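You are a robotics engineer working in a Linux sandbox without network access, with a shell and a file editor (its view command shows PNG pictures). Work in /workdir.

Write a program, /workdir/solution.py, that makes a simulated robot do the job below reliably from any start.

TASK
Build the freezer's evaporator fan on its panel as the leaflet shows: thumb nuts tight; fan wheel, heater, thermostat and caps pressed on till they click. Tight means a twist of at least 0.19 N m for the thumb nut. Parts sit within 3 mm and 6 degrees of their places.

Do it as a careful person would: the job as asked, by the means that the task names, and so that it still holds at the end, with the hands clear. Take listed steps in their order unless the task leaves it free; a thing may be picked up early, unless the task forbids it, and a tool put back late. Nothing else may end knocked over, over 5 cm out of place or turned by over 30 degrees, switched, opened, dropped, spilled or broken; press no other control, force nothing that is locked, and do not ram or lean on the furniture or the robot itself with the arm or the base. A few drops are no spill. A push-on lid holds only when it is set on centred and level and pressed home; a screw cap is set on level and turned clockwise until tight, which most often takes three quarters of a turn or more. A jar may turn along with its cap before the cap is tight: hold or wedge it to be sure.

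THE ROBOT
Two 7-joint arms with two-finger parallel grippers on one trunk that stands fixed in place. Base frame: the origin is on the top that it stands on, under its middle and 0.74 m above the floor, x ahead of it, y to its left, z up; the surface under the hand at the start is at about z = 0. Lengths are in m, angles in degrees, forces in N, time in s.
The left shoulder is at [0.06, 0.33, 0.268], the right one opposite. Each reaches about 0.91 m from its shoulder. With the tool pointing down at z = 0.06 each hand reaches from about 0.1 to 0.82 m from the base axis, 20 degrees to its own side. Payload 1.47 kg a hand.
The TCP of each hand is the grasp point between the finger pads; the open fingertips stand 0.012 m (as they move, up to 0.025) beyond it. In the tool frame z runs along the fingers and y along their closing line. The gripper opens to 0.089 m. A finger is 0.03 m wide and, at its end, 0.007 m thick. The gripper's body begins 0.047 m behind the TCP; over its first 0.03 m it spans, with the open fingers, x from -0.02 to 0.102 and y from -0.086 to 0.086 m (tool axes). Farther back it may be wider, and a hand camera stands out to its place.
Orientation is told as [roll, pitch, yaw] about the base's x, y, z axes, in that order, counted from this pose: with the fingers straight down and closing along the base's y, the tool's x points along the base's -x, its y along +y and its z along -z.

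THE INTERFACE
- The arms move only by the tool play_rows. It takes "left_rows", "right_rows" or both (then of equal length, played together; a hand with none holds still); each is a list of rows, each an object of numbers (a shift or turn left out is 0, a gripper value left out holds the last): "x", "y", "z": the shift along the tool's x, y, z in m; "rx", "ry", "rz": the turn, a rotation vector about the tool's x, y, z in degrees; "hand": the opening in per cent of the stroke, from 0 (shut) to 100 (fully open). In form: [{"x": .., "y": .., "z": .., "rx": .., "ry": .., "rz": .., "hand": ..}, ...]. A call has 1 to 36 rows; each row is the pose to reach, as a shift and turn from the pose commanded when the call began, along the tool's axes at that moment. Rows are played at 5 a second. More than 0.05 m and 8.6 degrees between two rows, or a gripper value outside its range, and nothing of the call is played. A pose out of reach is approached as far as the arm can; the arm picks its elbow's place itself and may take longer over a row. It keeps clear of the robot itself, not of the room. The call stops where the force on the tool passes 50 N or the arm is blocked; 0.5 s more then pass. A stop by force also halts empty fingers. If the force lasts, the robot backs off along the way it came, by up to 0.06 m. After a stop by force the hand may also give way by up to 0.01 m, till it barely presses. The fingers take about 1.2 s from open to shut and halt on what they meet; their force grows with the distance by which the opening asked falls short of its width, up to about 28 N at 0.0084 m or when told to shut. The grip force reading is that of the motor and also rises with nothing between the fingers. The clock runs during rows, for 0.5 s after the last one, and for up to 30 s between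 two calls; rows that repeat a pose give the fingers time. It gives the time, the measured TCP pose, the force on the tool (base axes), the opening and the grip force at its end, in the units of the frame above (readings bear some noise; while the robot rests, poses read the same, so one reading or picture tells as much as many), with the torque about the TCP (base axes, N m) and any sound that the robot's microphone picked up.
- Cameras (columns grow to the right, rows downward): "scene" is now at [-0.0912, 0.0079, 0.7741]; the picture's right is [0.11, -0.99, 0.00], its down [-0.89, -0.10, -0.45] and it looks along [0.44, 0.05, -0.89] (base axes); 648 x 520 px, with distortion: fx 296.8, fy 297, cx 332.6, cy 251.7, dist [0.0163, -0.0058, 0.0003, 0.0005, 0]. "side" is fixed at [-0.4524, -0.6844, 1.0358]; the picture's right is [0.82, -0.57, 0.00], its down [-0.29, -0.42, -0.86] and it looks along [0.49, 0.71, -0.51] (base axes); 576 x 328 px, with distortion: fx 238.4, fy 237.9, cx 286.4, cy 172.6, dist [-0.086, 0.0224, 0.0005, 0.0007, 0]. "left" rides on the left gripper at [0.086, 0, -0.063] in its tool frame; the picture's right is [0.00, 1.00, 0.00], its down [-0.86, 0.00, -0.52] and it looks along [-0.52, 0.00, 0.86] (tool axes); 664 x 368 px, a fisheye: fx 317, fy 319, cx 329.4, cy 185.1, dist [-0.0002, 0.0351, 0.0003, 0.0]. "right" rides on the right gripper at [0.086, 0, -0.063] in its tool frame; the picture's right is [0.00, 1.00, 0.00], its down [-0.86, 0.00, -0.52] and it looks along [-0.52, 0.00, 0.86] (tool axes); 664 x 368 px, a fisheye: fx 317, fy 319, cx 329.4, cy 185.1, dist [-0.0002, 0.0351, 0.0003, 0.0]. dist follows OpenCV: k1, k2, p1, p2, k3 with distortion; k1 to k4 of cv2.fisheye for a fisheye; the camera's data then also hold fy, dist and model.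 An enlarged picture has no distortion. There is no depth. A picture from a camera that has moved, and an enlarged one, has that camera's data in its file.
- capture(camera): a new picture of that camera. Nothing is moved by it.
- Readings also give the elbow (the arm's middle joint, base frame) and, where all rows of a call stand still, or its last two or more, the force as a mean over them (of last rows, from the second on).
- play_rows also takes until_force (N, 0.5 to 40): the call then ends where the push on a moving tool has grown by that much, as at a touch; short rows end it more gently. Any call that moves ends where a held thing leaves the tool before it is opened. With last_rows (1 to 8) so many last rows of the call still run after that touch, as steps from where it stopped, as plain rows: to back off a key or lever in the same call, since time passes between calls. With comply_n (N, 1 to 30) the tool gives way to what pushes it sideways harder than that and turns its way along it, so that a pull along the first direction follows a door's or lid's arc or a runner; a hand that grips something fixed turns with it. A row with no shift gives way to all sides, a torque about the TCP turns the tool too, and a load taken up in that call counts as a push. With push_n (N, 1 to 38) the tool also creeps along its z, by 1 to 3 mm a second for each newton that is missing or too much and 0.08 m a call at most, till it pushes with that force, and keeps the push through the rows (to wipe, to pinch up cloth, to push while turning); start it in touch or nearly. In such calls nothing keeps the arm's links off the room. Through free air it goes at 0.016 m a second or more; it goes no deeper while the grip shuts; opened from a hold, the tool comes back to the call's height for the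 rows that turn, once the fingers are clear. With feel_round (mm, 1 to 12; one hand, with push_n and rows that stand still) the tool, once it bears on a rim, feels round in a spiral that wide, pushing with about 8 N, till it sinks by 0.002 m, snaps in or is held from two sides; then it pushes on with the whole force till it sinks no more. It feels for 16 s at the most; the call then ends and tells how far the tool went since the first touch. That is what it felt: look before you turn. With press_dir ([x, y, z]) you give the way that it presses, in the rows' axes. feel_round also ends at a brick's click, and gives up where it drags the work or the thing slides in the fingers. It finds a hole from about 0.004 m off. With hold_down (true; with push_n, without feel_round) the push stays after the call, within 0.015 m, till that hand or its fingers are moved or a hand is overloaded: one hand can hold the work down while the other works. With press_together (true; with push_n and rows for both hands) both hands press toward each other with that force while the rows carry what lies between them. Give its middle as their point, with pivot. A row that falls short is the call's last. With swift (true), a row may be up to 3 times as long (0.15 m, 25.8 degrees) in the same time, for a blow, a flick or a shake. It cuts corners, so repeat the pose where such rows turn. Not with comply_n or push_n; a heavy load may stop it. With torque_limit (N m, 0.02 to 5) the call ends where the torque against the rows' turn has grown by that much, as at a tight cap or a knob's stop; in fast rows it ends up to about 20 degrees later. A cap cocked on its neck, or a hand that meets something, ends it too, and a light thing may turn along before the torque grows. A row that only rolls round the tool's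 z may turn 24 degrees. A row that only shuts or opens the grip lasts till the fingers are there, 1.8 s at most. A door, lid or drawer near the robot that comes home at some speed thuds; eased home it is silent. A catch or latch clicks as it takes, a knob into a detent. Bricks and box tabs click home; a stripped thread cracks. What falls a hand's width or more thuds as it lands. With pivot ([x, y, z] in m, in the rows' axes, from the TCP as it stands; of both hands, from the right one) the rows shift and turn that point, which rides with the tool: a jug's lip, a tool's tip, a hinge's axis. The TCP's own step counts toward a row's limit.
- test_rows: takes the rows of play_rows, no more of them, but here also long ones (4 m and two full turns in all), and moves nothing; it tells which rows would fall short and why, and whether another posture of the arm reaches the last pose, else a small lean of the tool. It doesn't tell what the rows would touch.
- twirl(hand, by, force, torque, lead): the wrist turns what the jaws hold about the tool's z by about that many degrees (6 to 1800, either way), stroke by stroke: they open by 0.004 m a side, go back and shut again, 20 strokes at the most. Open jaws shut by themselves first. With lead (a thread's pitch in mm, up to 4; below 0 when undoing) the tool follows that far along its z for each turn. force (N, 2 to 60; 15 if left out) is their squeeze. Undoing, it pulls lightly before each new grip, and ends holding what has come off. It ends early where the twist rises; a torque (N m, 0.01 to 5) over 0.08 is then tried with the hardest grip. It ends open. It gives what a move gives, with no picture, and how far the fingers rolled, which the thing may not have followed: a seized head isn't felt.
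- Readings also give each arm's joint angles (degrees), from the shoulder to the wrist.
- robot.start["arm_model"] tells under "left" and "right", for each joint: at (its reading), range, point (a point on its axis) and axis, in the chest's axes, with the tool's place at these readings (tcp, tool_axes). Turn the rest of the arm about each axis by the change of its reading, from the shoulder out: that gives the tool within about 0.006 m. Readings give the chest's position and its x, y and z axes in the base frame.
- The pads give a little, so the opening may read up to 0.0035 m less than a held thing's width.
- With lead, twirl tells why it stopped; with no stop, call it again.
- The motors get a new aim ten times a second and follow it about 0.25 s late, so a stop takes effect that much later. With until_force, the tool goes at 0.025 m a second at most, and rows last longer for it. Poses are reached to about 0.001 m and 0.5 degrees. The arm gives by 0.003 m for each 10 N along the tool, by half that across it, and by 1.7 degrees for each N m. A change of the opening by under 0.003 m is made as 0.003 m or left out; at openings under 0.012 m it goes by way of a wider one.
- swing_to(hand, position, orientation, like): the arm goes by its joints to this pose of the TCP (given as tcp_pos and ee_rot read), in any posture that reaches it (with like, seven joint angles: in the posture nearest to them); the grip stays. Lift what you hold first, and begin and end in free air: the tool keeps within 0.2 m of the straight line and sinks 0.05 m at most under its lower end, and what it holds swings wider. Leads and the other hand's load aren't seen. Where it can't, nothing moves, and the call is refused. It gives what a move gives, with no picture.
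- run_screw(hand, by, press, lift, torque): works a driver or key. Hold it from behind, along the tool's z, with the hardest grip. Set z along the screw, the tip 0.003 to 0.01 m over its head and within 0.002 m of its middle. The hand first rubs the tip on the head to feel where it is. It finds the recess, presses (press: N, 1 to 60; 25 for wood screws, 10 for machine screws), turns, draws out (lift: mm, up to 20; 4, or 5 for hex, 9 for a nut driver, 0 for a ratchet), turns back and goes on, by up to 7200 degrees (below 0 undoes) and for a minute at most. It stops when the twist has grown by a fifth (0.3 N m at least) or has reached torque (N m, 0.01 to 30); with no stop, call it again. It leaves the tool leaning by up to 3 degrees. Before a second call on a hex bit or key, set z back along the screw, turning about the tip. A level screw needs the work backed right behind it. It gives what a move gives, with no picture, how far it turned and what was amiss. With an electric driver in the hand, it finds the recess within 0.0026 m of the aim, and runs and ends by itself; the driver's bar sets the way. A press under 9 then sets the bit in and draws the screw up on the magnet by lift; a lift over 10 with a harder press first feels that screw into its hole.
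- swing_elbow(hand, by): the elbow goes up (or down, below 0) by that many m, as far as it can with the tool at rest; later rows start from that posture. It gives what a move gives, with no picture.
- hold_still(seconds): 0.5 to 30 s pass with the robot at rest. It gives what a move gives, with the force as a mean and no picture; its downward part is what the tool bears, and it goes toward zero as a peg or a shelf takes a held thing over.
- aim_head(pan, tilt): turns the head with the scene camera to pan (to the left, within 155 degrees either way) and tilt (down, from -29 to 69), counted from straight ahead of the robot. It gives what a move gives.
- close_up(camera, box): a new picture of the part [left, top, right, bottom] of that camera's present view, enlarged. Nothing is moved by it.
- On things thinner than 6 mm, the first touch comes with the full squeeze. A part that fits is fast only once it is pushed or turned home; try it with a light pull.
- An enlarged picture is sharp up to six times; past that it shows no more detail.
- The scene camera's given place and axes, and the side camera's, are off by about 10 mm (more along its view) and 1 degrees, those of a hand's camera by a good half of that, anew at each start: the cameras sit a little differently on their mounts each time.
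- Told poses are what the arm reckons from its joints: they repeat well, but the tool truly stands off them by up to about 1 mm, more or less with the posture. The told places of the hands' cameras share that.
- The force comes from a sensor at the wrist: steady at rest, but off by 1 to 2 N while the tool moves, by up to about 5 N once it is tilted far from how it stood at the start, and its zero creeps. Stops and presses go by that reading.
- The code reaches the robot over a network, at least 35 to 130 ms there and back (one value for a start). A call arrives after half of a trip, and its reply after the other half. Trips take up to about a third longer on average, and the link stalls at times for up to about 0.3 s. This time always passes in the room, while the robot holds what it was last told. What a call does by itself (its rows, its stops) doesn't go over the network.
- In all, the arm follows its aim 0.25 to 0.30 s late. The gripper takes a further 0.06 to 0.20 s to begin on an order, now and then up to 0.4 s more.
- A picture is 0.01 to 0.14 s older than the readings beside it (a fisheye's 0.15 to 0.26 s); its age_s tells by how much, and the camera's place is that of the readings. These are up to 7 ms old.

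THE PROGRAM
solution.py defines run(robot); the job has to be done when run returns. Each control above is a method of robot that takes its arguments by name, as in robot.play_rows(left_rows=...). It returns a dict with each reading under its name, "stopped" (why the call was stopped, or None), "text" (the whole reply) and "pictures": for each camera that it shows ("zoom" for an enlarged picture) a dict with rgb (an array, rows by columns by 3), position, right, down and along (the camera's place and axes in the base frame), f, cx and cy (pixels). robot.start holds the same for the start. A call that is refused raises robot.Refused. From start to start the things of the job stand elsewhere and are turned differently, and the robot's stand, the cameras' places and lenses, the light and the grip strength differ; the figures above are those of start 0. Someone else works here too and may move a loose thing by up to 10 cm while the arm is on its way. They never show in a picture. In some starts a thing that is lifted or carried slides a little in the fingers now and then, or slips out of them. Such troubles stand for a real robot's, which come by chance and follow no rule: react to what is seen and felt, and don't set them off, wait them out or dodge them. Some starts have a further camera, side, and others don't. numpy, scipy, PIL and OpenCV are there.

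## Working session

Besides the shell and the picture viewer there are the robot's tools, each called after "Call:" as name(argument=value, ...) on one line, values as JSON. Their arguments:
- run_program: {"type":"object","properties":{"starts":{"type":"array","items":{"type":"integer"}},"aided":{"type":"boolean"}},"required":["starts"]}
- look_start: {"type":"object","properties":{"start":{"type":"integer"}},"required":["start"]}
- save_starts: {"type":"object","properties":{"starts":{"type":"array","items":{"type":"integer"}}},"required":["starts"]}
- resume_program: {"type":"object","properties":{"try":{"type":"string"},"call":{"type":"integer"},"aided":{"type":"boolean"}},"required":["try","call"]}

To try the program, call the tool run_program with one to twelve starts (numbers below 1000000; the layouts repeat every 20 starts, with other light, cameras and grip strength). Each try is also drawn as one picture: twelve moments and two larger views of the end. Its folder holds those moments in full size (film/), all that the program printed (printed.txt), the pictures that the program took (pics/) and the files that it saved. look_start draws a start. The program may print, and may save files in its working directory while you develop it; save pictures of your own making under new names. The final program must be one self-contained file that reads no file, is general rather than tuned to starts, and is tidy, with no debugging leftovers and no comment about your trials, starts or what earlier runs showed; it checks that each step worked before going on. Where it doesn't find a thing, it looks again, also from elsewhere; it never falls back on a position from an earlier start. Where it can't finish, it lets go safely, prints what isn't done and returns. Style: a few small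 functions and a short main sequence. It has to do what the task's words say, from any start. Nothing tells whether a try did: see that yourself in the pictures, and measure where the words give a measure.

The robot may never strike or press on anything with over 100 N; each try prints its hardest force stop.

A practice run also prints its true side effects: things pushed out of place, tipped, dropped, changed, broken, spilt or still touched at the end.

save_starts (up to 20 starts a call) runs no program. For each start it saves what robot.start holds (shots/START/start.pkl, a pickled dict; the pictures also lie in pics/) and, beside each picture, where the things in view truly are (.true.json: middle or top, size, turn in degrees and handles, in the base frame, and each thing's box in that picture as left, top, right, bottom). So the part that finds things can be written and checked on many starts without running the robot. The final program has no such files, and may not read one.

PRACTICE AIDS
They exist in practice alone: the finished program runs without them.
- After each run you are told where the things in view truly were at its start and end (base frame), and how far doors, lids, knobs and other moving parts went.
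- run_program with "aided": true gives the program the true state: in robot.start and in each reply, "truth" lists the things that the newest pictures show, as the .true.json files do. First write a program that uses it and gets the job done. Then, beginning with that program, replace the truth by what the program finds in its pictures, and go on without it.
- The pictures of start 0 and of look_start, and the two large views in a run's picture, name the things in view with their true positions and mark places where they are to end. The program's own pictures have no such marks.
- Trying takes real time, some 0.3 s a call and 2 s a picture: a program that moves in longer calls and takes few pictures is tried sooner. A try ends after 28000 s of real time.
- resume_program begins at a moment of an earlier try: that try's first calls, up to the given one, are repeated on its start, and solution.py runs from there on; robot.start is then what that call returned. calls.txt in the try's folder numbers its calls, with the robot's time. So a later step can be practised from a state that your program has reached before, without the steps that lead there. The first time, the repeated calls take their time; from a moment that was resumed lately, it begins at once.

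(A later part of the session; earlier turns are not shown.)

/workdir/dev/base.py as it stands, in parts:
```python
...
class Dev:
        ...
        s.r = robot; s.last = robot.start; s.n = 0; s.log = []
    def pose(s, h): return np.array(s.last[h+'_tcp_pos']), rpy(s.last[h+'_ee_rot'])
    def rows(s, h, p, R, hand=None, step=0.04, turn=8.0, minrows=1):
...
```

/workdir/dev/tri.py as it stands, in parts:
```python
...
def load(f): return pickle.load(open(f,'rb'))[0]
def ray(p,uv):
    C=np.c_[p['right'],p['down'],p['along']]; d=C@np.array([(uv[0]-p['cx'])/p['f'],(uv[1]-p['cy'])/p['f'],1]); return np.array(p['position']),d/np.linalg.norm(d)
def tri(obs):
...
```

View /workdir/viz/a.png

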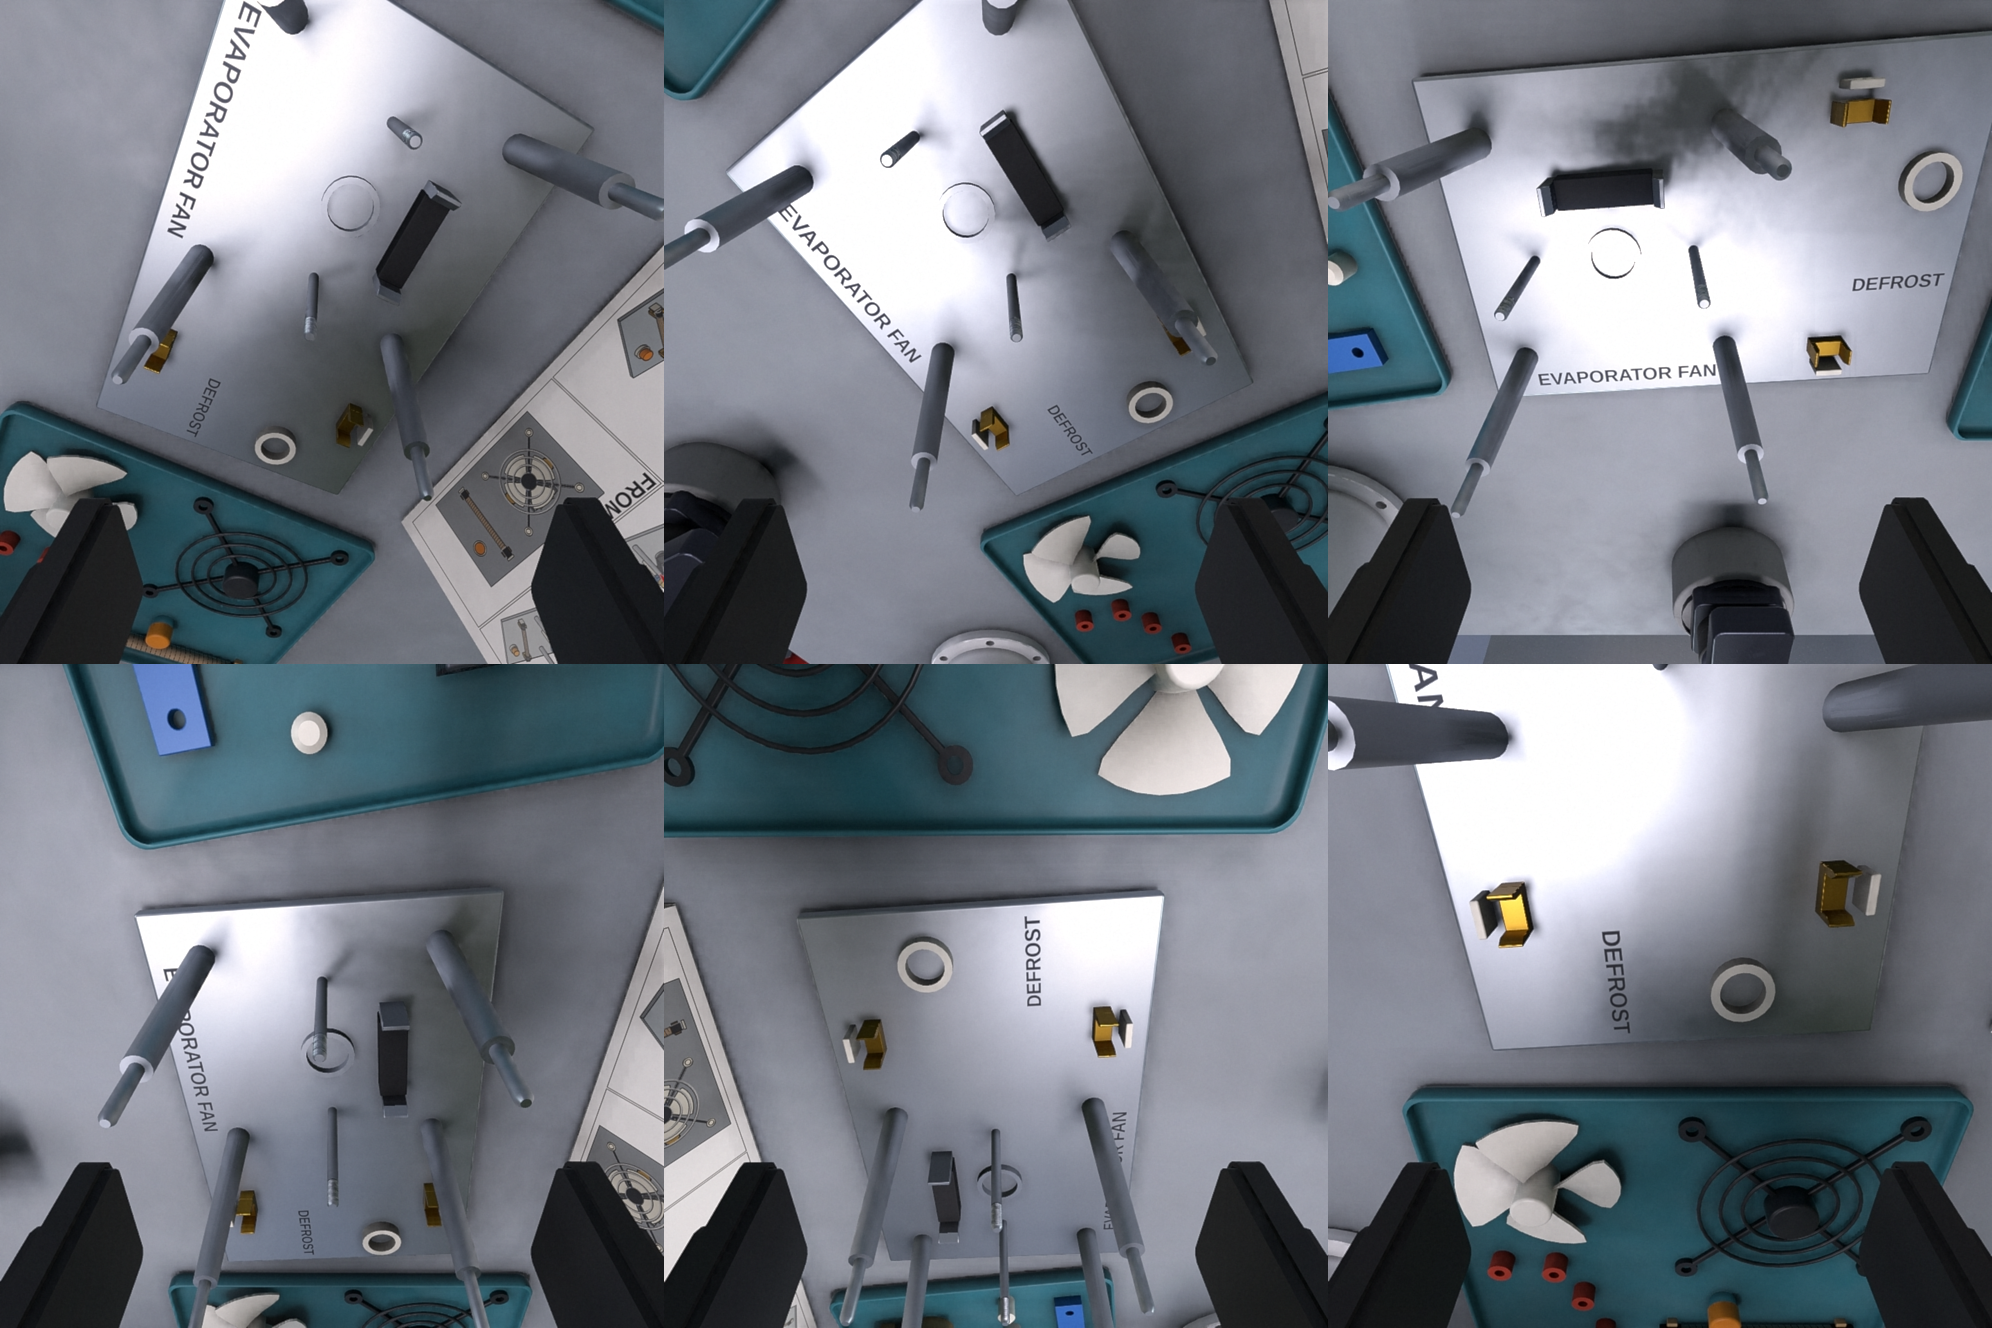

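```bash
cd /workdir; mkdir -p src; cat > src/a_geometry.py <<'EOF'
"""Builds the evaporator fan on its panel, step by step as the leaflet shows.

All lengths in this file are in mm and all angles in degrees; poses are 4x4 matrices.
Things are found by fitting the edges of simple solid models to the hand cameras' pictures.
"""
from collections import namedtuple

import cv2
import numpy as np
from scipy.spatial.transform import Rotation


# ---------------------------------------------------------------- poses

def pose(at=(0, 0, 0), turn=(0, 0, 0)):
    """The pose with this place and this rotation vector."""
    T = np.eye(4)
    T[:3, :3] = Rotation.from_rotvec(np.array(turn, float), degrees=True).as_matrix()
    T[:3, 3] = at
    return T


def upright(x=0, y=0, z=0, yaw=0):
    return pose((x, y, z), (0, 0, yaw))


def inverse(T):
    return np.linalg.inv(T)


def moved(T, points):
    return np.asarray(points, float) @ T[:3, :3].T + T[:3, 3]


def raised(T, by):
    return pose((0, 0, by)) @ T


def as_vector(T):
    """Shift and rotation vector of a pose, as six numbers."""
    return np.r_[T[:3, 3], Rotation.from_matrix(T[:3, :3]).as_rotvec(degrees=True)]


def yaw_of(T):
    return np.degrees(np.arctan2(T[1, 0], T[0, 0]))


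def tilt_of(T):
    return np.degrees(np.arccos(np.clip(T[2, 2], -1, 1)))


def wrapped(angle, period=360):
    return (angle + period / 2) % period - period / 2


def apart(A, B):
    return np.linalg.norm(A[:3, 3] - B[:3, 3])


def unit(v):
    return v / np.maximum(np.linalg.norm(v, axis=-1, keepdims=True), 1e-9)
EOF
cat > src/b_vision.py <<'EOF'


# ---------------------------------------------------------------- solid models

class Shape:
    """Upright cylinders (x, y, r, z0, z1) and boxes (x0, x1, y0, y1, z0, z1), with further
    edges that are circles (x, y, r, z) or lines (from, to). Bulk only hides and obstructs."""

    def __init__(self, cylinders=(), boxes=(), circles=(), lines=(), bulk=()):
        self.edged = list(cylinders)
        self.cylinders = list(cylinders) + [b for b in bulk if len(b) == 5]
        self.boxes = list(boxes) + [b for b in bulk if len(b) == 6]
        self.circles = list(circles) + [(x, y, r, z) for x, y, r, *ends in cylinders for z in ends]
        self.lines = list(lines)
        for x0, x1, y0, y1, z0, z1 in boxes:
            ring = [(x0, y0), (x1, y0), (x1, y1), (x0, y1)]
            for a, b in zip(ring, ring[1:] + ring[:1]):
                self.lines += [((*a, z0), (*b, z0)), ((*a, z1), (*b, z1)), ((*a, z0), (*a, z1))]

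    def edges(self, eye, step):
        """Points along the edges and outlines seen from eye, with the edges' directions."""
        lines, points, directions = list(self.lines), [], []
        for x, y, r, z0, z1 in self.edged:
            away = np.hypot(eye[0] - x, eye[1] - y)
            for side in (-1, 1) if away > r else ():
                a = np.arctan2(eye[1] - y, eye[0] - x) + side * np.arccos(r / away)
                foot = (x + r * np.cos(a), y + r * np.sin(a))
                lines.append(((*foot, z0), (*foot, z1)))
        for a, b in np.array(lines, float).reshape(-1, 2, 3):
            n = int(np.linalg.norm(b - a) / step + 0.37) + 1
            points.append(a + np.outer((np.arange(n) + 0.5) / n, b - a))
            directions.append(np.tile(unit(b - a), (n, 1)))
        for x, y, r, z in self.circles:
            a = np.linspace(0, 2 * np.pi, int(6.3 * r / step) + 6, endpoint=False)
            points.append(np.c_[x + r * np.cos(a), y + r * np.sin(a), np.full_like(a, z)])
            directions.append(np.c_[-np.sin(a), np.cos(a), np.zeros_like(a)])
        return np.vstack(points), np.vstack(directions)

    def hides(self, points, eye, grow):
        """Which points lie behind a solid, grown by so much all round."""
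        ray = eye - points
        ray[np.abs(ray) < 1e-6] = 1e-6
        hidden = np.zeros(len(points), bool)
        for box in self.boxes:
            low, high = np.array(box[::2]) - grow, np.array(box[1::2]) + grow
            t0, t1 = (low - points) / ray, (high - points) / ray
            hidden |= np.minimum(np.maximum(t0, t1).min(1), 1) > np.maximum(np.minimum(t0, t1).max(1), 0)
        flat = (ray[:, :2] ** 2).sum(1)
        for x, y, r, z0, z1 in self.cylinders:
            offset = points[:, :2] - (x, y)
            mid = -(offset * ray[:, :2]).sum(1) / flat
            half = np.sqrt(np.maximum(mid ** 2 - ((offset ** 2).sum(1) - (r + grow) ** 2) / flat, 0))
            t0, t1 = (z0 - grow - points[:, 2]) / ray[:, 2], (z1 + grow - points[:, 2]) / ray[:, 2]
            enter = np.maximum(np.maximum(mid - half, np.minimum(t0, t1)), 0)
            hidden |= np.minimum(np.minimum(mid + half, np.maximum(t0, t1)), 1) > enter
        return hidden

    def distance(self, points):
        """How far each point is from the nearest solid (below 0 inside it)."""
        nearest = np.full(len(points), 1e6)
        gaps = [np.maximum(np.array(b[::2]) - points, points - np.array(b[1::2])) for b in self.boxes]
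        gaps += [np.c_[np.hypot(points[:, 0] - x, points[:, 1] - y) - r,
                       np.maximum(z0 - points[:, 2], points[:, 2] - z1)] for x, y, r, z0, z1 in self.cylinders]
        for gap in gaps:
            nearest = np.minimum(nearest, np.linalg.norm(np.maximum(gap, 0), axis=1) + np.minimum(gap.max(1), 0))
        return nearest


# ---------------------------------------------------------------- pictures

Fit = namedtuple("Fit", "pose share count information")


class View:
    """An undistorted picture, the camera's pose, and the (shape, pose) pairs that block its sight."""

    def __init__(self, picture, camera, blockers=()):
        self.rgb = picture["rgb"].astype(np.float32)
        self.lens = np.array([[picture["f"], 0, picture["cx"]], [0, picture["f"], picture["cy"]], [0, 0, 1]])
        self.camera, self.blockers = camera, list(blockers)
        smooth = cv2.GaussianBlur(16 * np.sqrt(self.rgb + 8), (0, 0), 1.1)
        self.slopes = [cv2.Sobel(smooth, -1, dx, 1 - dx, scale=1 / 8) for dx in (1, 0)]
        self.grain = max(0.25, float(np.median(np.linalg.norm(self.slopes[0], axis=2))))

    def project(self, points):
        seen = moved(inverse(self.camera), points) @ self.lens.T
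        return seen[:, :2] / np.maximum(seen[:, 2:], 1), seen[:, 2]

    def shows(self, points, others=(), grow=0.6):
        pixels, depth = self.project(points)
        shown = (depth > 20) & (pixels > 4).all(1) & (pixels < np.array(self.rgb.shape[1::-1]) - 5).all(1)
        for shape, T in [*self.blockers, *others]:
            if shown.any():
                back = inverse(T)
                shown[shown] = ~shape.hides(moved(back, points[shown]), moved(back, self.camera[:3, 3]), grow)
        return shown

    def edges(self, shape, T, step, others=()):
        """The shape's visible edge points: base frame places, pixels, and normals in the picture."""
        eye = moved(inverse(T), self.camera[:3, 3])
        points, directions = shape.edges(eye, step)
        open_ = ~shape.hides(points, eye, -0.2)
        points, directions = moved(T, points[open_]), directions[open_] @ T[:3, :3].T
        shown = self.shows(points, others)
        points, directions = points[shown], directions[shown]
        pixels = self.project(points)[0]
        along = unit(self.project(points + 0.1 * directions)[0] - pixels)
        return points, pixels, np.c_[-along[:, 1], along[:, 0]]

    def nearest_edges(self, pixels, normals, reach):
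        """For each pixel: how far along its normal the likeliest edge lies, and how strong it is."""
        steps = np.arange(-np.ceil(reach) - 1, np.ceil(reach) + 2)
        along = np.c_[normals[:, 1], -normals[:, 0]]
        spots = pixels[:, None] + steps[None, :, None] * normals[:, None]
        sx, sy = (sum(sample(s, spots + k * along[:, None]) for k in (-1.5, 0, 1.5)) / 3 for s in self.slopes)
        nx, ny = normals[:, 0, None, None], normals[:, 1, None, None]
        across = np.linalg.norm(sx * nx + sy * ny, axis=2)
        strength = (across - 1.5 * np.linalg.norm(sx * ny - sy * nx, axis=2))[:, 1:-1] / self.grain
        peak = (across[:, 1:-1] >= across[:, :-2]) & (across[:, 1:-1] > across[:, 2:]) & (strength > 2)
        merit = peak * np.log1p(np.maximum(strength, 0)) * np.exp(-0.7 * (steps[1:-1] / reach) ** 2)
        rows, best = np.arange(len(pixels)), merit.argmax(1)
        a, b, c = (across[rows, best + k] for k in range(3))
        offset = steps[best + 1] + np.clip(0.5 * (a - c) / np.minimum(a - 2 * b + c, -1e-6), -0.5, 0.5)
        return offset, strength[rows, best] * peak[rows, best]

    def colour(self, points):
        return sample(self.rgb, self.project(points)[0][None])[0]


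def sample(image, pixels):
    return cv2.remap(image, pixels.astype(np.float32), None, cv2.INTER_LINEAR)


def fit(views, shape, start, slack, reach=3.0, others=(), frame=None):
    """Moves a shape from the pose start till its edges lie on those of the pictures.

    slack is how far it may well shift along and turn about the axes of frame (six numbers);
    reach is how far edges are looked for at first. share tells how much of the outline was found."""
    frame = pose(start[:3, 3]) if frame is None else frame
    T, prior = start, np.diag(1 / np.square(np.array(slack, float)))
    for narrowing in (1, 1, 0.7, 0.5, 0.35, 0.25, 0.15, 0.1, 0, 0):
        slopes, errors, weights, hits = [], [], [], []
        for view in views:
            scale = view.lens[0, 0] / apart(view.camera, T)
            points, pixels, normals = view.edges(shape, T, 6 / scale, others)
            if len(points) < 4:
                continue
            span = max(2.5, reach * scale * narrowing)
            offset, strength = view.nearest_edges(pixels, normals, span)
            shifts = [((view.project(points + 0.01 * axis)[0] - pixels) * normals).sum(1) / 0.01 for axis in frame[:3, :3].T]
            pull = np.array(shifts).T
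            slopes.append(np.c_[pull, np.radians(np.cross(moved(inverse(frame), points), pull))])
            errors.append(offset)
            weights.append(np.minimum(strength / 8, 1) / (1 + (offset / (0.35 * span)) ** 2) / (0.6 * span) ** 2)
            hits.append((strength > 0) & (np.abs(offset) < max(1.3, 0.3 * scale)))
        if not slopes:
            return Fit(T, 0.0, 0, prior)
        J, e, w, hit = np.vstack(slopes), np.concatenate(errors), np.concatenate(weights), np.concatenate(hits)
        so_far = as_vector(inverse(frame) @ T @ inverse(start) @ frame)
        information = J.T @ (J * w[:, None]) + prior
        total = so_far + np.linalg.solve(information, J.T @ (w * e) - prior @ so_far)
        T = frame @ pose(total[:3], total[3:]) @ inverse(frame) @ start
    return Fit(T, float(hit.mean()), len(hit), information)


def search(view, shape, stance, middle, radius, yaws, cell, others=(), most=4):
    """Slides a shape, held in the pose stance, over the table; returns the places that match best."""
    scale = view.lens[0, 0] / apart(view.camera, upright(*middle) @ stance)
    width = 2 * int(max(1, 0.7 * cell * scale)) + 1
    maps = []
    for a in np.arange(12) * np.pi / 12:
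        across = np.linalg.norm(view.slopes[0] * np.cos(a) + view.slopes[1] * np.sin(a), axis=2)
        along = np.linalg.norm(view.slopes[1] * np.cos(a) - view.slopes[0] * np.sin(a), axis=2)
        edge = np.clip(((across - 2 * along) / view.grain - 1.5) / 5, 0, 1).astype(np.float32)
        maps.append(cv2.blur(cv2.dilate(edge, np.ones((width, width), np.uint8)), (width, width)))
    n = int(radius / cell)
    camera = view.lens @ inverse(view.camera)[:3]
    best, best_yaw = np.zeros((2, 2 * n + 1, 2 * n + 1), np.float32)
    for yaw in yaws:
        T = upright(*middle, 0, yaw) @ stance
        eye = moved(inverse(T), view.camera[:3, 3])
        points, directions = shape.edges(eye, 2.0)
        keep = np.flatnonzero(~shape.hides(points, eye, -0.2))
        for other, place in others:
            keep = keep[~other.hides(moved(inverse(place), points[keep]), moved(inverse(place), eye), 0)]
        keep = keep[np.linspace(0, len(keep) - 1, min(len(keep), 160)).astype(int)]
        points = moved(T, points[keep])
        along = view.project(points + 0.1 * directions[keep] @ T[:3, :3].T)[0] - view.project(points)[0]
        bins = np.round(np.arctan2(along[:, 0], -along[:, 1]) / np.pi * 12).astype(int) % 12
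        score = np.zeros_like(best)
        for point, b in zip(points - (n * cell, n * cell, 0), bins):
            warp = np.c_[camera[:, :2] * cell, camera @ np.r_[point, 1]]
            score += cv2.warpPerspective(maps[b], warp, score.shape, flags=cv2.WARP_INVERSE_MAP) / len(points)
        best_yaw[score > best] = yaw
        best = np.maximum(best, score)
    rows, cols = np.nonzero((best >= cv2.dilate(best, np.ones((7, 7), np.uint8))) & (best > 0.2))
    order = np.argsort(-best[rows, cols])[:most]
    return [upright(middle[0] + (c - n) * cell, middle[1] + (r - n) * cell, 0, best_yaw[r, c]) @ stance
            for r, c in zip(rows[order], cols[order])]
EOF
cat > dev/lib.py <<'EOF'
import glob,pickle,os
for _f in sorted(glob.glob('/workdir/src/[a-z]_*.py')): exec(compile(open(_f).read(),_f,'exec'))
np.set_printoptions(precision=2,suppress=True,linewidth=200)
def told(p):
    T=np.eye(4); T[:3,:3]=Rotation.from_matrix(np.c_[p['right'],p['down'],p['along']]).as_matrix(); T[:3,3]=np.array(p['position'])*1000; return T
def toolpose(st,h):
    T=np.eye(4); T[:3,:3]=Rotation.from_euler('xyz',st[h+'_ee_rot'],degrees=True).as_matrix()@np.diag([-1.,1,-1]); T[:3,3]=np.array(st[h+'_tcp_pos'])*1000; return T
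def draw(view,items,up=2,step=1.5,img=None):
    im=cv2.resize(view.rgb[...,::-1].astype(np.uint8),None,fx=up,fy=up,interpolation=cv2.INTER_CUBIC) if img is None else img
    for k,(s,T) in enumerate(items):
        P,px,n=view.edges(s,T,step,[it for j,it in enumerate(items) if j!=k])
        if not len(P): continue
        off,st=view.nearest_edges(px,n,2.5)
        for p,o,t in zip(px,off,st):
            cv2.circle(im,tuple(np.round(((p+.5)*up-.5)*16).astype(int)),12,(0,255,0) if t>0 and abs(o)<1.3 else (0,0,255),-1,cv2.LINE_AA,4)
    return im
def mont(out,ims,cols):
    ims=list(ims)
    while len(ims)%cols: ims.append(np.zeros_like(ims[0]))
    cv2.imwrite(out,np.vstack([np.hstack(ims[r:r+cols]) for r in range(0,len(ims),cols)]))
EOF
cat > dev/fitpanel.py <<'EOF'
exec(open('/workdir/dev/lib.py').read())
th=dict(L=145,W=95,H=8,cx=-60,px=64,pr=7,psh=117,pin=3,pin1=141,tipr=1.8,tip=145,sx=46,sr=3,s1=85,ri=12.7,ro=15.5,rz=13,
 kx=112,ky=32,ki=10.3,ko=15,kz=17,rx=25,ry0=29,ry1=45,rz1=25,hx=68,hw=8,hy0=74,hy1=78,hz=26)
def model(t):
    g=type('g',(),t); pil=[(g.cx+a*g.px,b*g.px) for a in(-1,1) for b in(-1,1)]
    return Shape(cylinders=[(*p,g.pr,g.H,g.psh) for p in pil]+[(*p,g.pin,g.psh,g.pin1) for p in pil]+[(g.cx+a*g.sx,0,g.sr,g.H,g.s1) for a in(-1,1)]+[(g.cx,0,g.ro,g.H,g.rz),(g.kx,g.ky,g.ko,g.H,g.kz)],
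      boxes=[(-g.L,g.L,-g.W,g.W,0,g.H),(g.cx-g.rx,g.cx+g.rx,g.ry0,g.ry1,g.H,g.rz1),(g.hx-g.hw,g.hx+g.hw,g.hy0,g.hy1,g.H,g.hz),(g.hx-g.hw,g.hx+g.hw,-g.hy1,-g.hy0,g.H,g.hz)],
      circles=[(g.cx,0,g.ri,g.rz),(g.kx,g.ky,g.ki,g.kz)]+[(*p,g.tipr,g.tip) for p in pil])
files=[f'runs/005_start3/c{i}.pkl' for i in range(11)]+[f'runs/004_start3/{n}.pkl' for n in 'p0_z0 p0_z1 p0_z2 p1_z0 p1_z1 p1_z2 p2_z0 p3_z0'.split()]
D=[pickle.load(open(f,'rb')) for f in files]
FING=Shape(bulk=[(-18,18,42,75,-60,15),(-18,18,-75,-42,-60,15)])
V=[View(p,told(p),[(FING,toolpose(s,'right'))]) for p,s in D]
P0=upright(294,31,0,-87)
if __name__=='__main__':
    import time
    t=time.time(); c=search(V[0],model(th),np.eye(4),(300,50),150,range(0,360,3),4); print(time.time()-t,[as_vector(x) for x in c])
    Ts=[]
    for v in V:
        c=search(v,model(th),np.eye(4),(294,31),12,range(-90,-83,1),1.5)
        f=fit([v],model(th),c[0],[5,5,5,1,1,2],4); Ts.append(f.pose); print(as_vector(f.pose),round(f.share,2),f.count,v.grain)
    pickle.dump(Ts,open('dev/Ts.pkl','wb'))
    mont('viz/a.png',[draw(V[i],[(model(th),Ts[i])],1.5) for i in (0,3,6,14)],2)
EOF
python3 dev/fitpanel.py
```

```text
1.9478893280029297 [array([300.,  30.,   0.,   0.,   0., -87.]), array([292., 150.,   0.,   0.,   0.,  93.]), array([356.,  94.,   0.,   0.,   0.,   6.]), array([ 448.,  -38.,    0.,   -0.,   -0., -174.])]
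[299.04  30.85   2.54   0.89   0.14 -85.84] 0.47 1120 0.4514074921607971
[299.29  26.43   2.9    0.7   -0.28 -86.07] 0.54 992 0.5252139568328857
[295.49  23.4    2.69   0.4    0.36 -86.11] 0.56 1002 0.5369822978973389
[290.42  23.83   3.67  -0.06   0.08 -86.63] 0.51 1196 0.46812325716018677
[290.47  28.29   4.28  -0.01   0.12 -86.04] 0.56 978 0.5064574480056763
[292.9   30.6    4.3    0.52  -0.05 -86.1 ] 0.61 1026 0.5306239128112793
[298.15  24.7    4.34   0.32  -0.27 -86.19] 0.54 985 0.5001595616340637
[290.49  34.66   3.     1.22   0.97 -86.54] 0.53 929 0.48206865787506104
[298.79  31.05   4.67   0.93  -0.4  -86.09] 0.53 936 0.34082794189453125
[287.75  24.11  -1.15   0.38  -0.33 -86.6 ] 0.45 941 0.42350900173187256
[295.63  24.53   3.03   0.95  -1.22 -86.17] 0.52 543 0.47930485010147095
[298.02  30.24   0.24   0.37   0.22 -86.38] 0.63 1219 0.2963283658027649
[299.61  29.71  -2.6    1.36  -0.55 -87.37] 0.55 504 0.3062010407447815
[298.61  30.75   2.34   0.48   0.03 -86.23] 0.61 799 0.2977137267589569
[302.71  32.5    0.54   1.43  -0.15 -85.79] 0.45 1264 0.309728741645813
[301.88  30.83  -3.68   0.06   0.44 -86.28] 0.56 618 0.3358592987060547
[300.89  32.18   4.3    0.02  -0.74 -86.41] 0.4 881 0.30728477239608765
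[294.25  33.7    3.58   1.3    0.57 -86.22] 0.59 1372 0.4296921491622925
[289.24  32.82   3.92   0.65   1.01 -86.74] 0.51 1298 0.36031779646873474
```

View /workdir/viz/a.png

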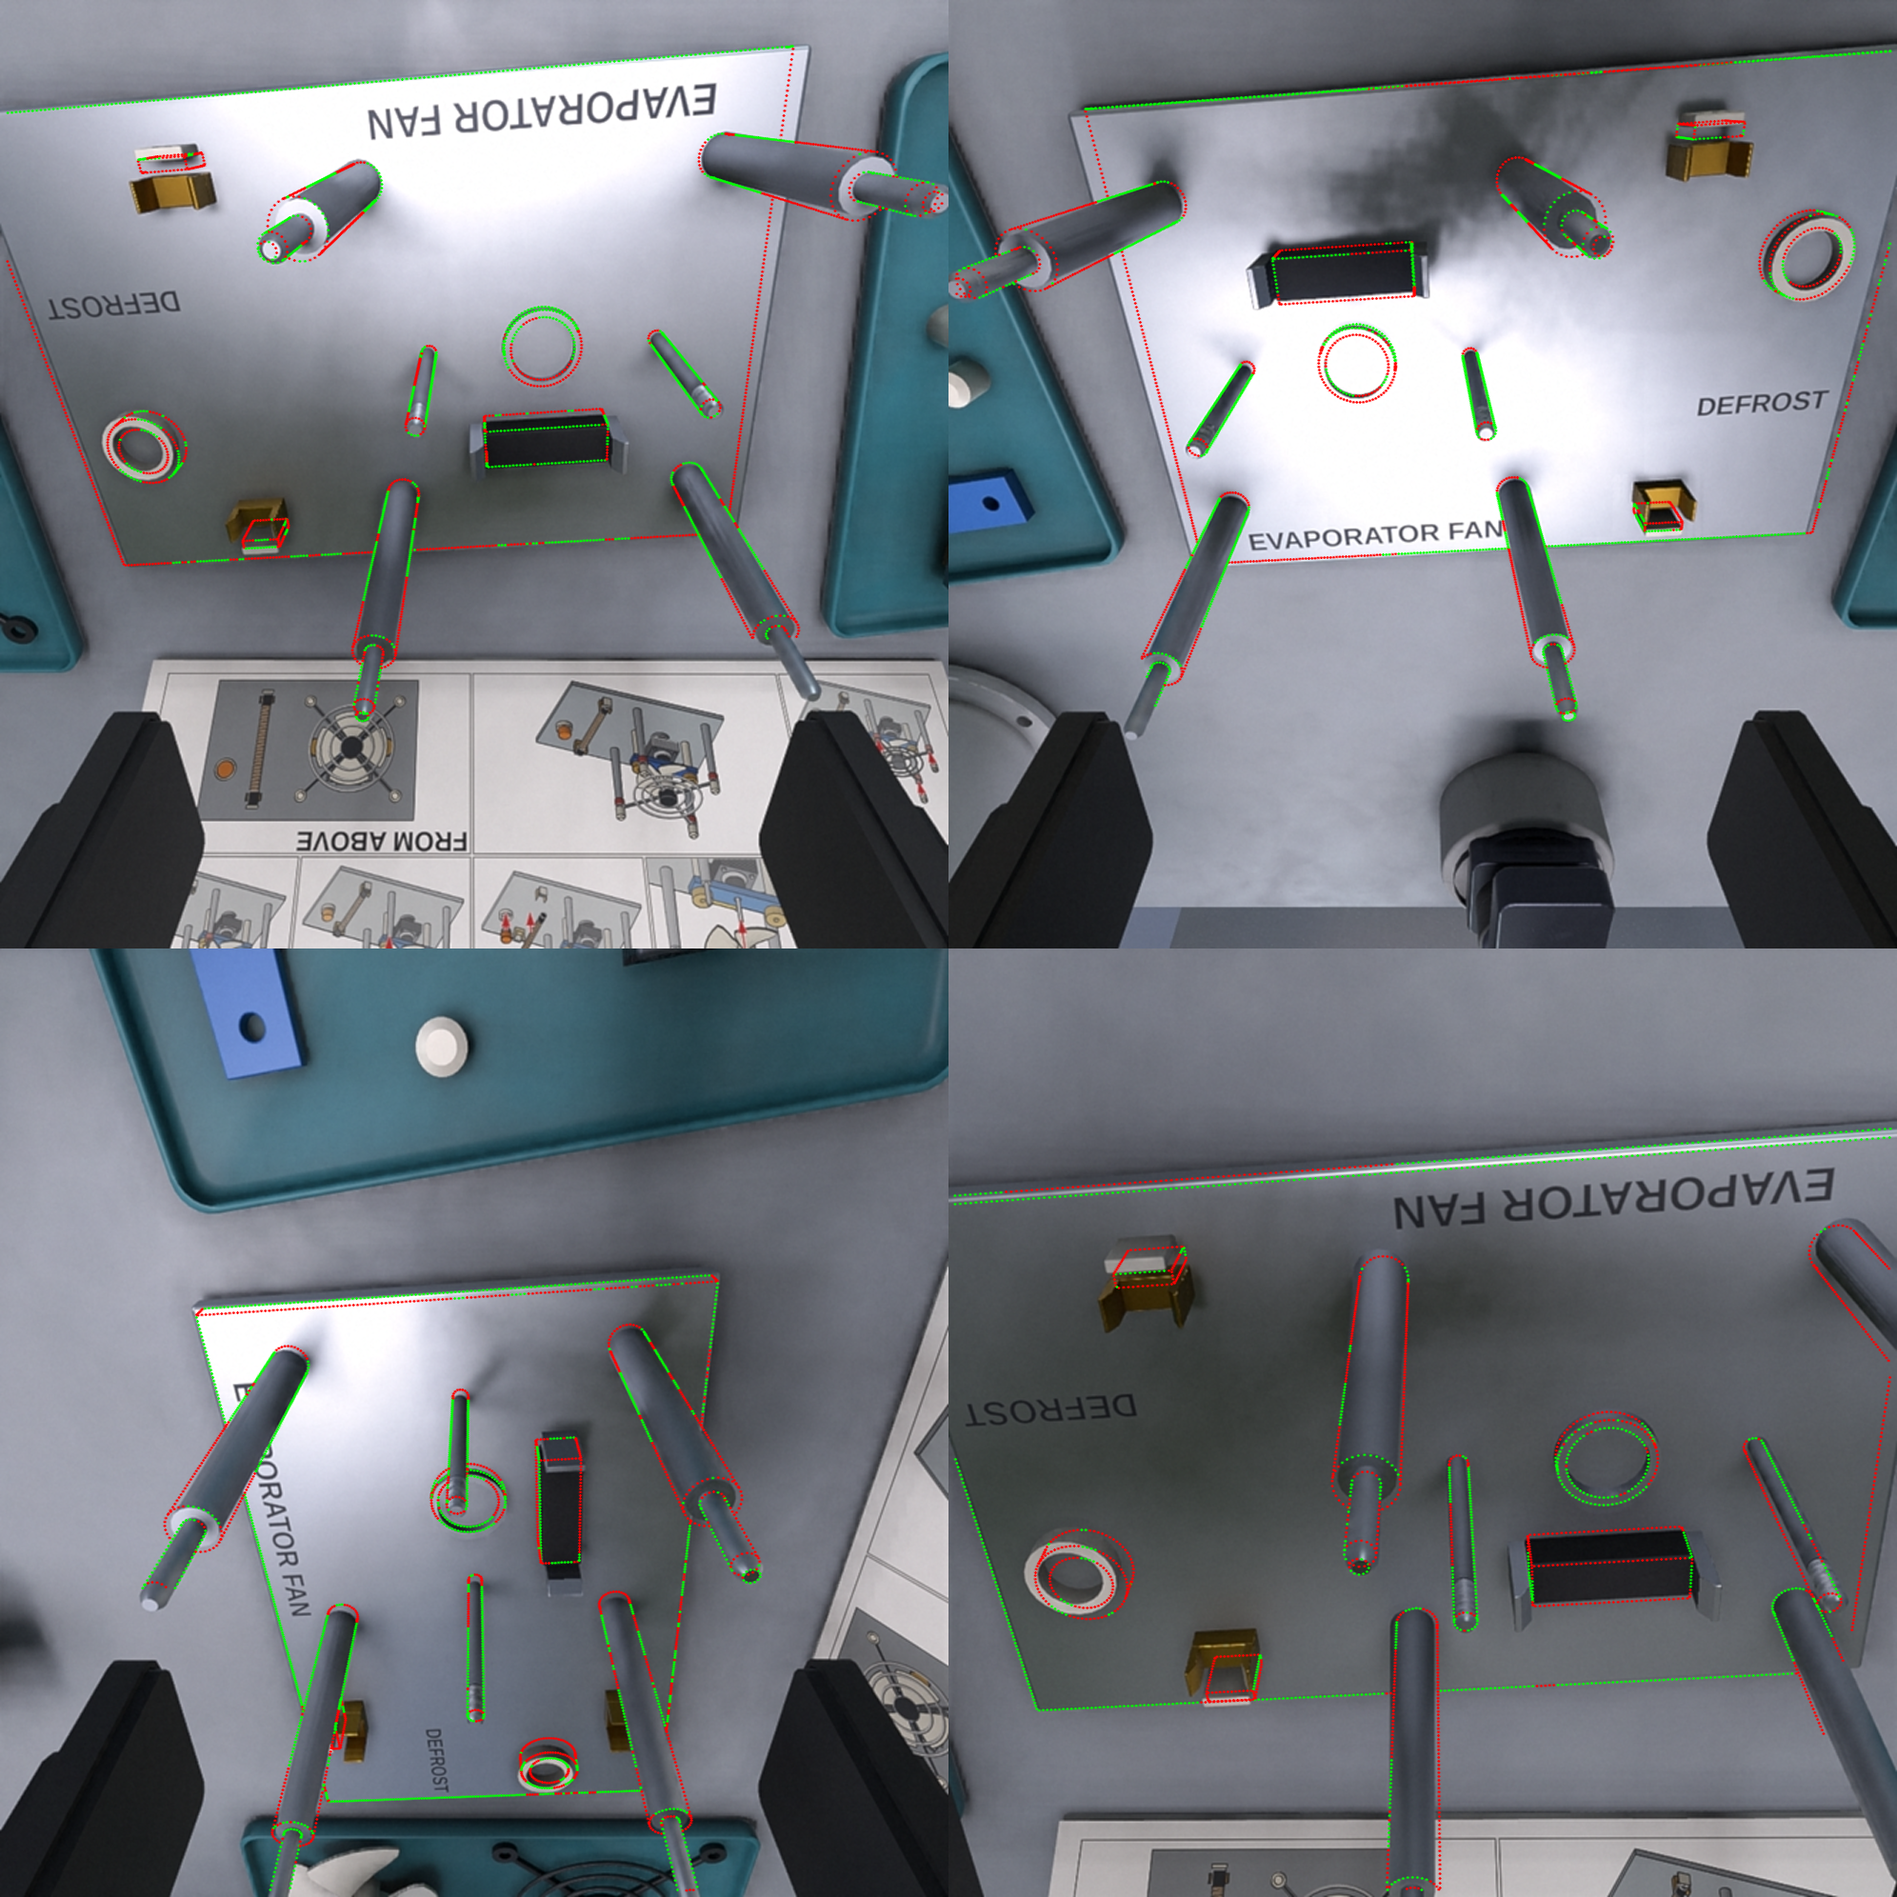

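```bash
cd /workdir; python3 - <<'EOF'
s=open('src/b_vision.py').read()
a=s.index('class Shape:'); b=s.index('        for a, b in np.array(lines')
s=s[:a]+'''class Shape:
    """Upright cylinders (x, y, r, z0, z1; with a top radius after them, cones) and boxes
    (x0, x1, y0, y1, z0, z1), with further edges that are circles (x, y, r, z) or lines (from, to).
    Bulk is cylinders and boxes that only hide and obstruct."""

    def __init__(self, cylinders=(), boxes=(), circles=(), lines=(), bulk=()):
        self.cones = [(*c, c[2])[:6] for c in cylinders]
        self.cylinders = [(x, y, min(r0, r1), z0, z1) for x, y, r0, z0, z1, r1 in self.cones]
        self.cylinders += [b for b in bulk if len(b) == 5]
        self.boxes = list(boxes) + [b for b in bulk if len(b) == 6]
        self.circles = list(circles)
        for x, y, r0, z0, z1, r1 in self.cones:
            self.circles += [(x, y, r0, z0), (x, y, r1, z1)]
        self.lines = list(lines)
        for x0, x1, y0, y1, z0, z1 in boxes:
            ring = [(x0, y0), (x1, y0), (x1, y1), (x0, y1)]
            for a, b in zip(ring, ring[1:] + ring[:1]):
                self.lines += [((*a, z0), (*b, z0)), ((*a, z1), (*b, z1)), ((*a, z0), (*a, z1))]

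    def edges(self, eye, step):
        """Points along the edges and outlines seen from eye, with the edges' directions."""
        lines, points, directions = list(self.lines), [], []
        for x, y, r0, z0, z1, r1 in self.cones:
            grazing = (r0 + (r1 - r0) * (eye[2] - z0) / (z1 - z0)) / np.hypot(eye[0] - x, eye[1] - y)
            for side in (-1, 1) if abs(grazing) < 1 else ():
                a = np.arctan2(eye[1] - y, eye[0] - x) + side * np.arccos(grazing)
                lines.append([(x + r * np.cos(a), y + r * np.sin(a), z) for r, z in ((r0, z0), (r1, z1))])
'''+s[b:]
open('src/b_vision.py','w').write(s)
EOF
cat >> dev/lib.py <<'EOF'
def refine(model,th,free,V,Ts,slack,reaches=(3,2,1.5,1,.7,.5,.4,.4),others=lambda i:(),shared=False,stepmm=1.5,thprior=3.):
    """joint fit of model numbers and poses"""
    th=dict(th); Ts=[T.copy() for T in Ts]; T0=[T.copy() for T in Ts]; nf=len(free); nv=1 if shared else len(V)
    for reach in reaches:
        H=np.zeros((nf+6*nv,)*2); g=np.zeros(nf+6*nv); S=model(th); Sd=[model({**th,k:th[k]+1e-4}) for k in free]; hits=[]
        for i,(v,T) in enumerate(zip(V,Ts)):
            eye=moved(inverse(T),v.camera[:3,3]); P,Dn=S.edges(eye,stepmm)
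            ok=~S.hides(P,eye,-.2); ok[ok]=v.shows(moved(T,P[ok]),others(i))
            X=moved(T,P[ok]); px,dep=v.project(X); al=unit(v.project(X+.1*Dn[ok]@T[:3,:3].T)[0]-px); n=np.c_[-al[:,1],al[:,0]]
            span=max(2.5,reach*v.lens[0,0]/np.median(dep)); off,st=v.nearest_edges(px,n,span)
            pull=np.array([((v.project(X+.01*a)[0]-px)*n).sum(1)/.01 for a in np.eye(3)]).T
            J=np.zeros((len(X),nf+6*nv)); o=nf+(0 if shared else 6*i)
            J[:,o:o+6]=np.c_[pull,np.radians(np.cross(X-T[:3,3],pull))]
            for k,s in enumerate(Sd):
                P2=s.edges(eye,stepmm)[0]
                if len(P2)==len(P): J[:,k]=(((P2-P)[ok]@T[:3,:3].T)*pull).sum(1)/1e-4
            w=np.minimum(st/8,1)/(1+(off/(.35*span))**2)/(.6*span)**2
            H+=J.T@(J*w[:,None]); g+=J.T@(w*off); hits.append(((st>0)&(abs(off)<1.3)).mean())
        H[:nf,:nf]+=np.eye(nf)/thprior**2
        for i in range(nv):
            o=nf+6*i; pr=np.diag(1/np.square(np.array(slack,float))); H[o:o+6,o:o+6]+=pr
            g[o:o+6]-=pr@np.r_[Ts[i][:3,3]-T0[i][:3,3],as_vector(Ts[i]@inverse(T0[i]))[3:]]
        d=np.linalg.solve(H,g)
        for k,key in enumerate(free): th[key]+=d[k]
        for i in range(len(V)):
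            o=nf+(0 if shared else 6*i); F=pose(Ts[i][:3,3]); Ts[i]=F@pose(d[o:o+3],d[o+3:o+6])@inverse(F)@Ts[i]
    sd=np.sqrt(np.diag(np.linalg.inv(H)))
    print(', '.join(f'{k}={th[k]:.2f}({s:.2f})' for k,s in zip(free,sd))); print('hits',np.round(hits,2))
    return th,Ts
EOF
cat > dev/fitpanel.py <<'EOF'
exec(open('/workdir/dev/lib.py').read())
th=dict(L=145,L0=145,W=95,H=6,cx=-55,px=64,pr=7,pr1=6,psh=117,pin=3,pin1=141,tipr=1.8,tip=145,sx=46,sr=3,s1=83,s2=86,sr2=2,ri=12.7,ro=15.5,rz=13,
 kx=119,ky=32,ki=10.3,ko=15,kz=17,rx=25,ry0=29,ry1=45,rz1=25,hx=74,hw=8,hy0=74,hy1=78,hz=26,H2=7.)
def model(t):
    g=type('g',(),t); pil=[(g.cx+a*g.px,b*g.px) for a in(-1,1) for b in(-1,1)]; st=[(g.cx+a*g.sx,0) for a in(-1,1)]
    return Shape(cylinders=[(*p,g.pr,g.H,g.psh,g.pr1) for p in pil]+[(*p,g.pin,g.psh,g.pin1) for p in pil]+[(*p,g.sr,g.H,g.s1) for p in st]+[(g.cx,0,g.ro,g.H,g.rz),(g.kx,g.ky,g.ko,g.H,g.kz)],
      boxes=[(-g.L0,g.L,-g.W,g.W,0,g.H2),(g.cx-g.rx,g.cx+g.rx,g.ry0,g.ry1,g.H,g.rz1),(g.hx-g.hw,g.hx+g.hw,g.hy0,g.hy1,g.H,g.hz),(g.hx-g.hw,g.hx+g.hw,-g.hy1,-g.hy0,g.H,g.hz)],
      circles=[(g.cx,0,g.ri,g.rz),(g.kx,g.ky,g.ki,g.kz)]+[(*p,g.tipr,g.tip) for p in pil]+[(*p,g.sr2,g.s2) for p in st])
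files=[f'runs/005_start3/c{i}.pkl' for i in range(11)]+[f'runs/004_start3/{n}.pkl' for n in 'p0_z0 p0_z1 p0_z2 p1_z0 p1_z1 p1_z2 p2_z0 p3_z0'.split()]
D=[pickle.load(open(f,'rb')) for f in files]
FING=Shape(bulk=[(-18,18,42,75,-60,15),(-18,18,-75,-42,-60,15)])
V=[View(p,told(p),[(FING,toolpose(s,'right'))]) for p,s in D]
if __name__=='__main__':
    Ts=[T@pose((-5,0,0)) for T in pickle.load(open('dev/Ts.pkl','rb'))]
    free=[k for k in th if k not in('cx','px','tip')]
    th,Ts=refine(model,th,free,V,Ts,[5,5,5,1,1,1],reaches=(3,3,3,2,2,2,1.5,1,.7,.5,.4,.4))
    for T in Ts: print(as_vector(T))
    pickle.dump((th,Ts),open('dev/th.pkl','wb'))
    mont('viz/a.png',[draw(V[i],[(model(th),Ts[i])],1.4) for i in (0,3,6,14)],2)
EOF
python3 dev/fitpanel.py
```

```text
L=144.14(0.05), L0=143.59(0.04), W=94.15(0.02), H=6.00(3.00), pr=7.47(0.05), pr1=5.92(0.01), psh=115.87(0.07), pin=2.97(0.01), pin1=142.74(0.11), tipr=1.62(0.03), sx=46.00(0.02), sr=2.93(0.01), s1=86.84(0.13), s2=87.91(0.12), sr2=1.85(0.04), ri=14.30(0.04), ro=14.34(0.04), rz=12.75(0.09), kx=116.40(0.04), ky=30.09(0.04), ki=10.30(0.03), ko=14.52(0.02), kz=19.14(0.09), rx=25.18(0.05), ry0=30.02(0.04), ry1=46.15(0.05), rz1=24.27(0.10), hx=71.73(0.06), hw=8.98(0.05), hy0=71.85(0.05), hy1=76.66(0.05), hz=27.71(0.14), H2=10.86(0.08)
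hits [0.84 0.81 0.83 0.84 0.84 0.81 0.79 0.82 0.73 0.88 0.82 0.82 0.88 0.79 0.67 0.79 0.72 0.83 0.79]
[297.88  35.24   4.01   0.31  -0.14 -86.07]
[298.66  31.01   3.46   0.35  -0.45 -86.14]
[295.67  28.01   3.6    0.13  -0.47 -86.03]
[291.48  29.01   4.57   0.08  -0.35 -86.16]
[290.4   32.97   4.05  -0.02  -0.1  -86.02]
[292.5   35.02   3.78   0.31  -0.21 -86.11]
[297.82  29.09   4.71   0.21  -0.47 -86.22]
[290.36  35.67   3.71   0.32   0.33 -86.24]
[296.33  35.58   4.94   0.46  -0.2  -86.19]
[289.74  28.52   3.71  -0.31   0.09 -86.17]
[295.86  29.48   2.78   0.27  -0.61 -86.07]
[297.69  35.11   0.89   0.32   0.19 -86.36]
[298.56  35.54   1.22   0.68  -0.12 -86.4 ]
[298.04  35.24   1.85   0.34   0.06 -86.31]
[298.3   36.27   3.72   0.55  -0.18 -86.14]
[297.7   35.67   4.03   0.27  -0.29 -86.1 ]
[297.83  36.6    3.69   1.12  -0.01 -86.4 ]
[293.25  37.04   4.26   0.5    0.26 -86.24]
[289.55  36.12   4.6    0.32   0.8  -86.48]
```

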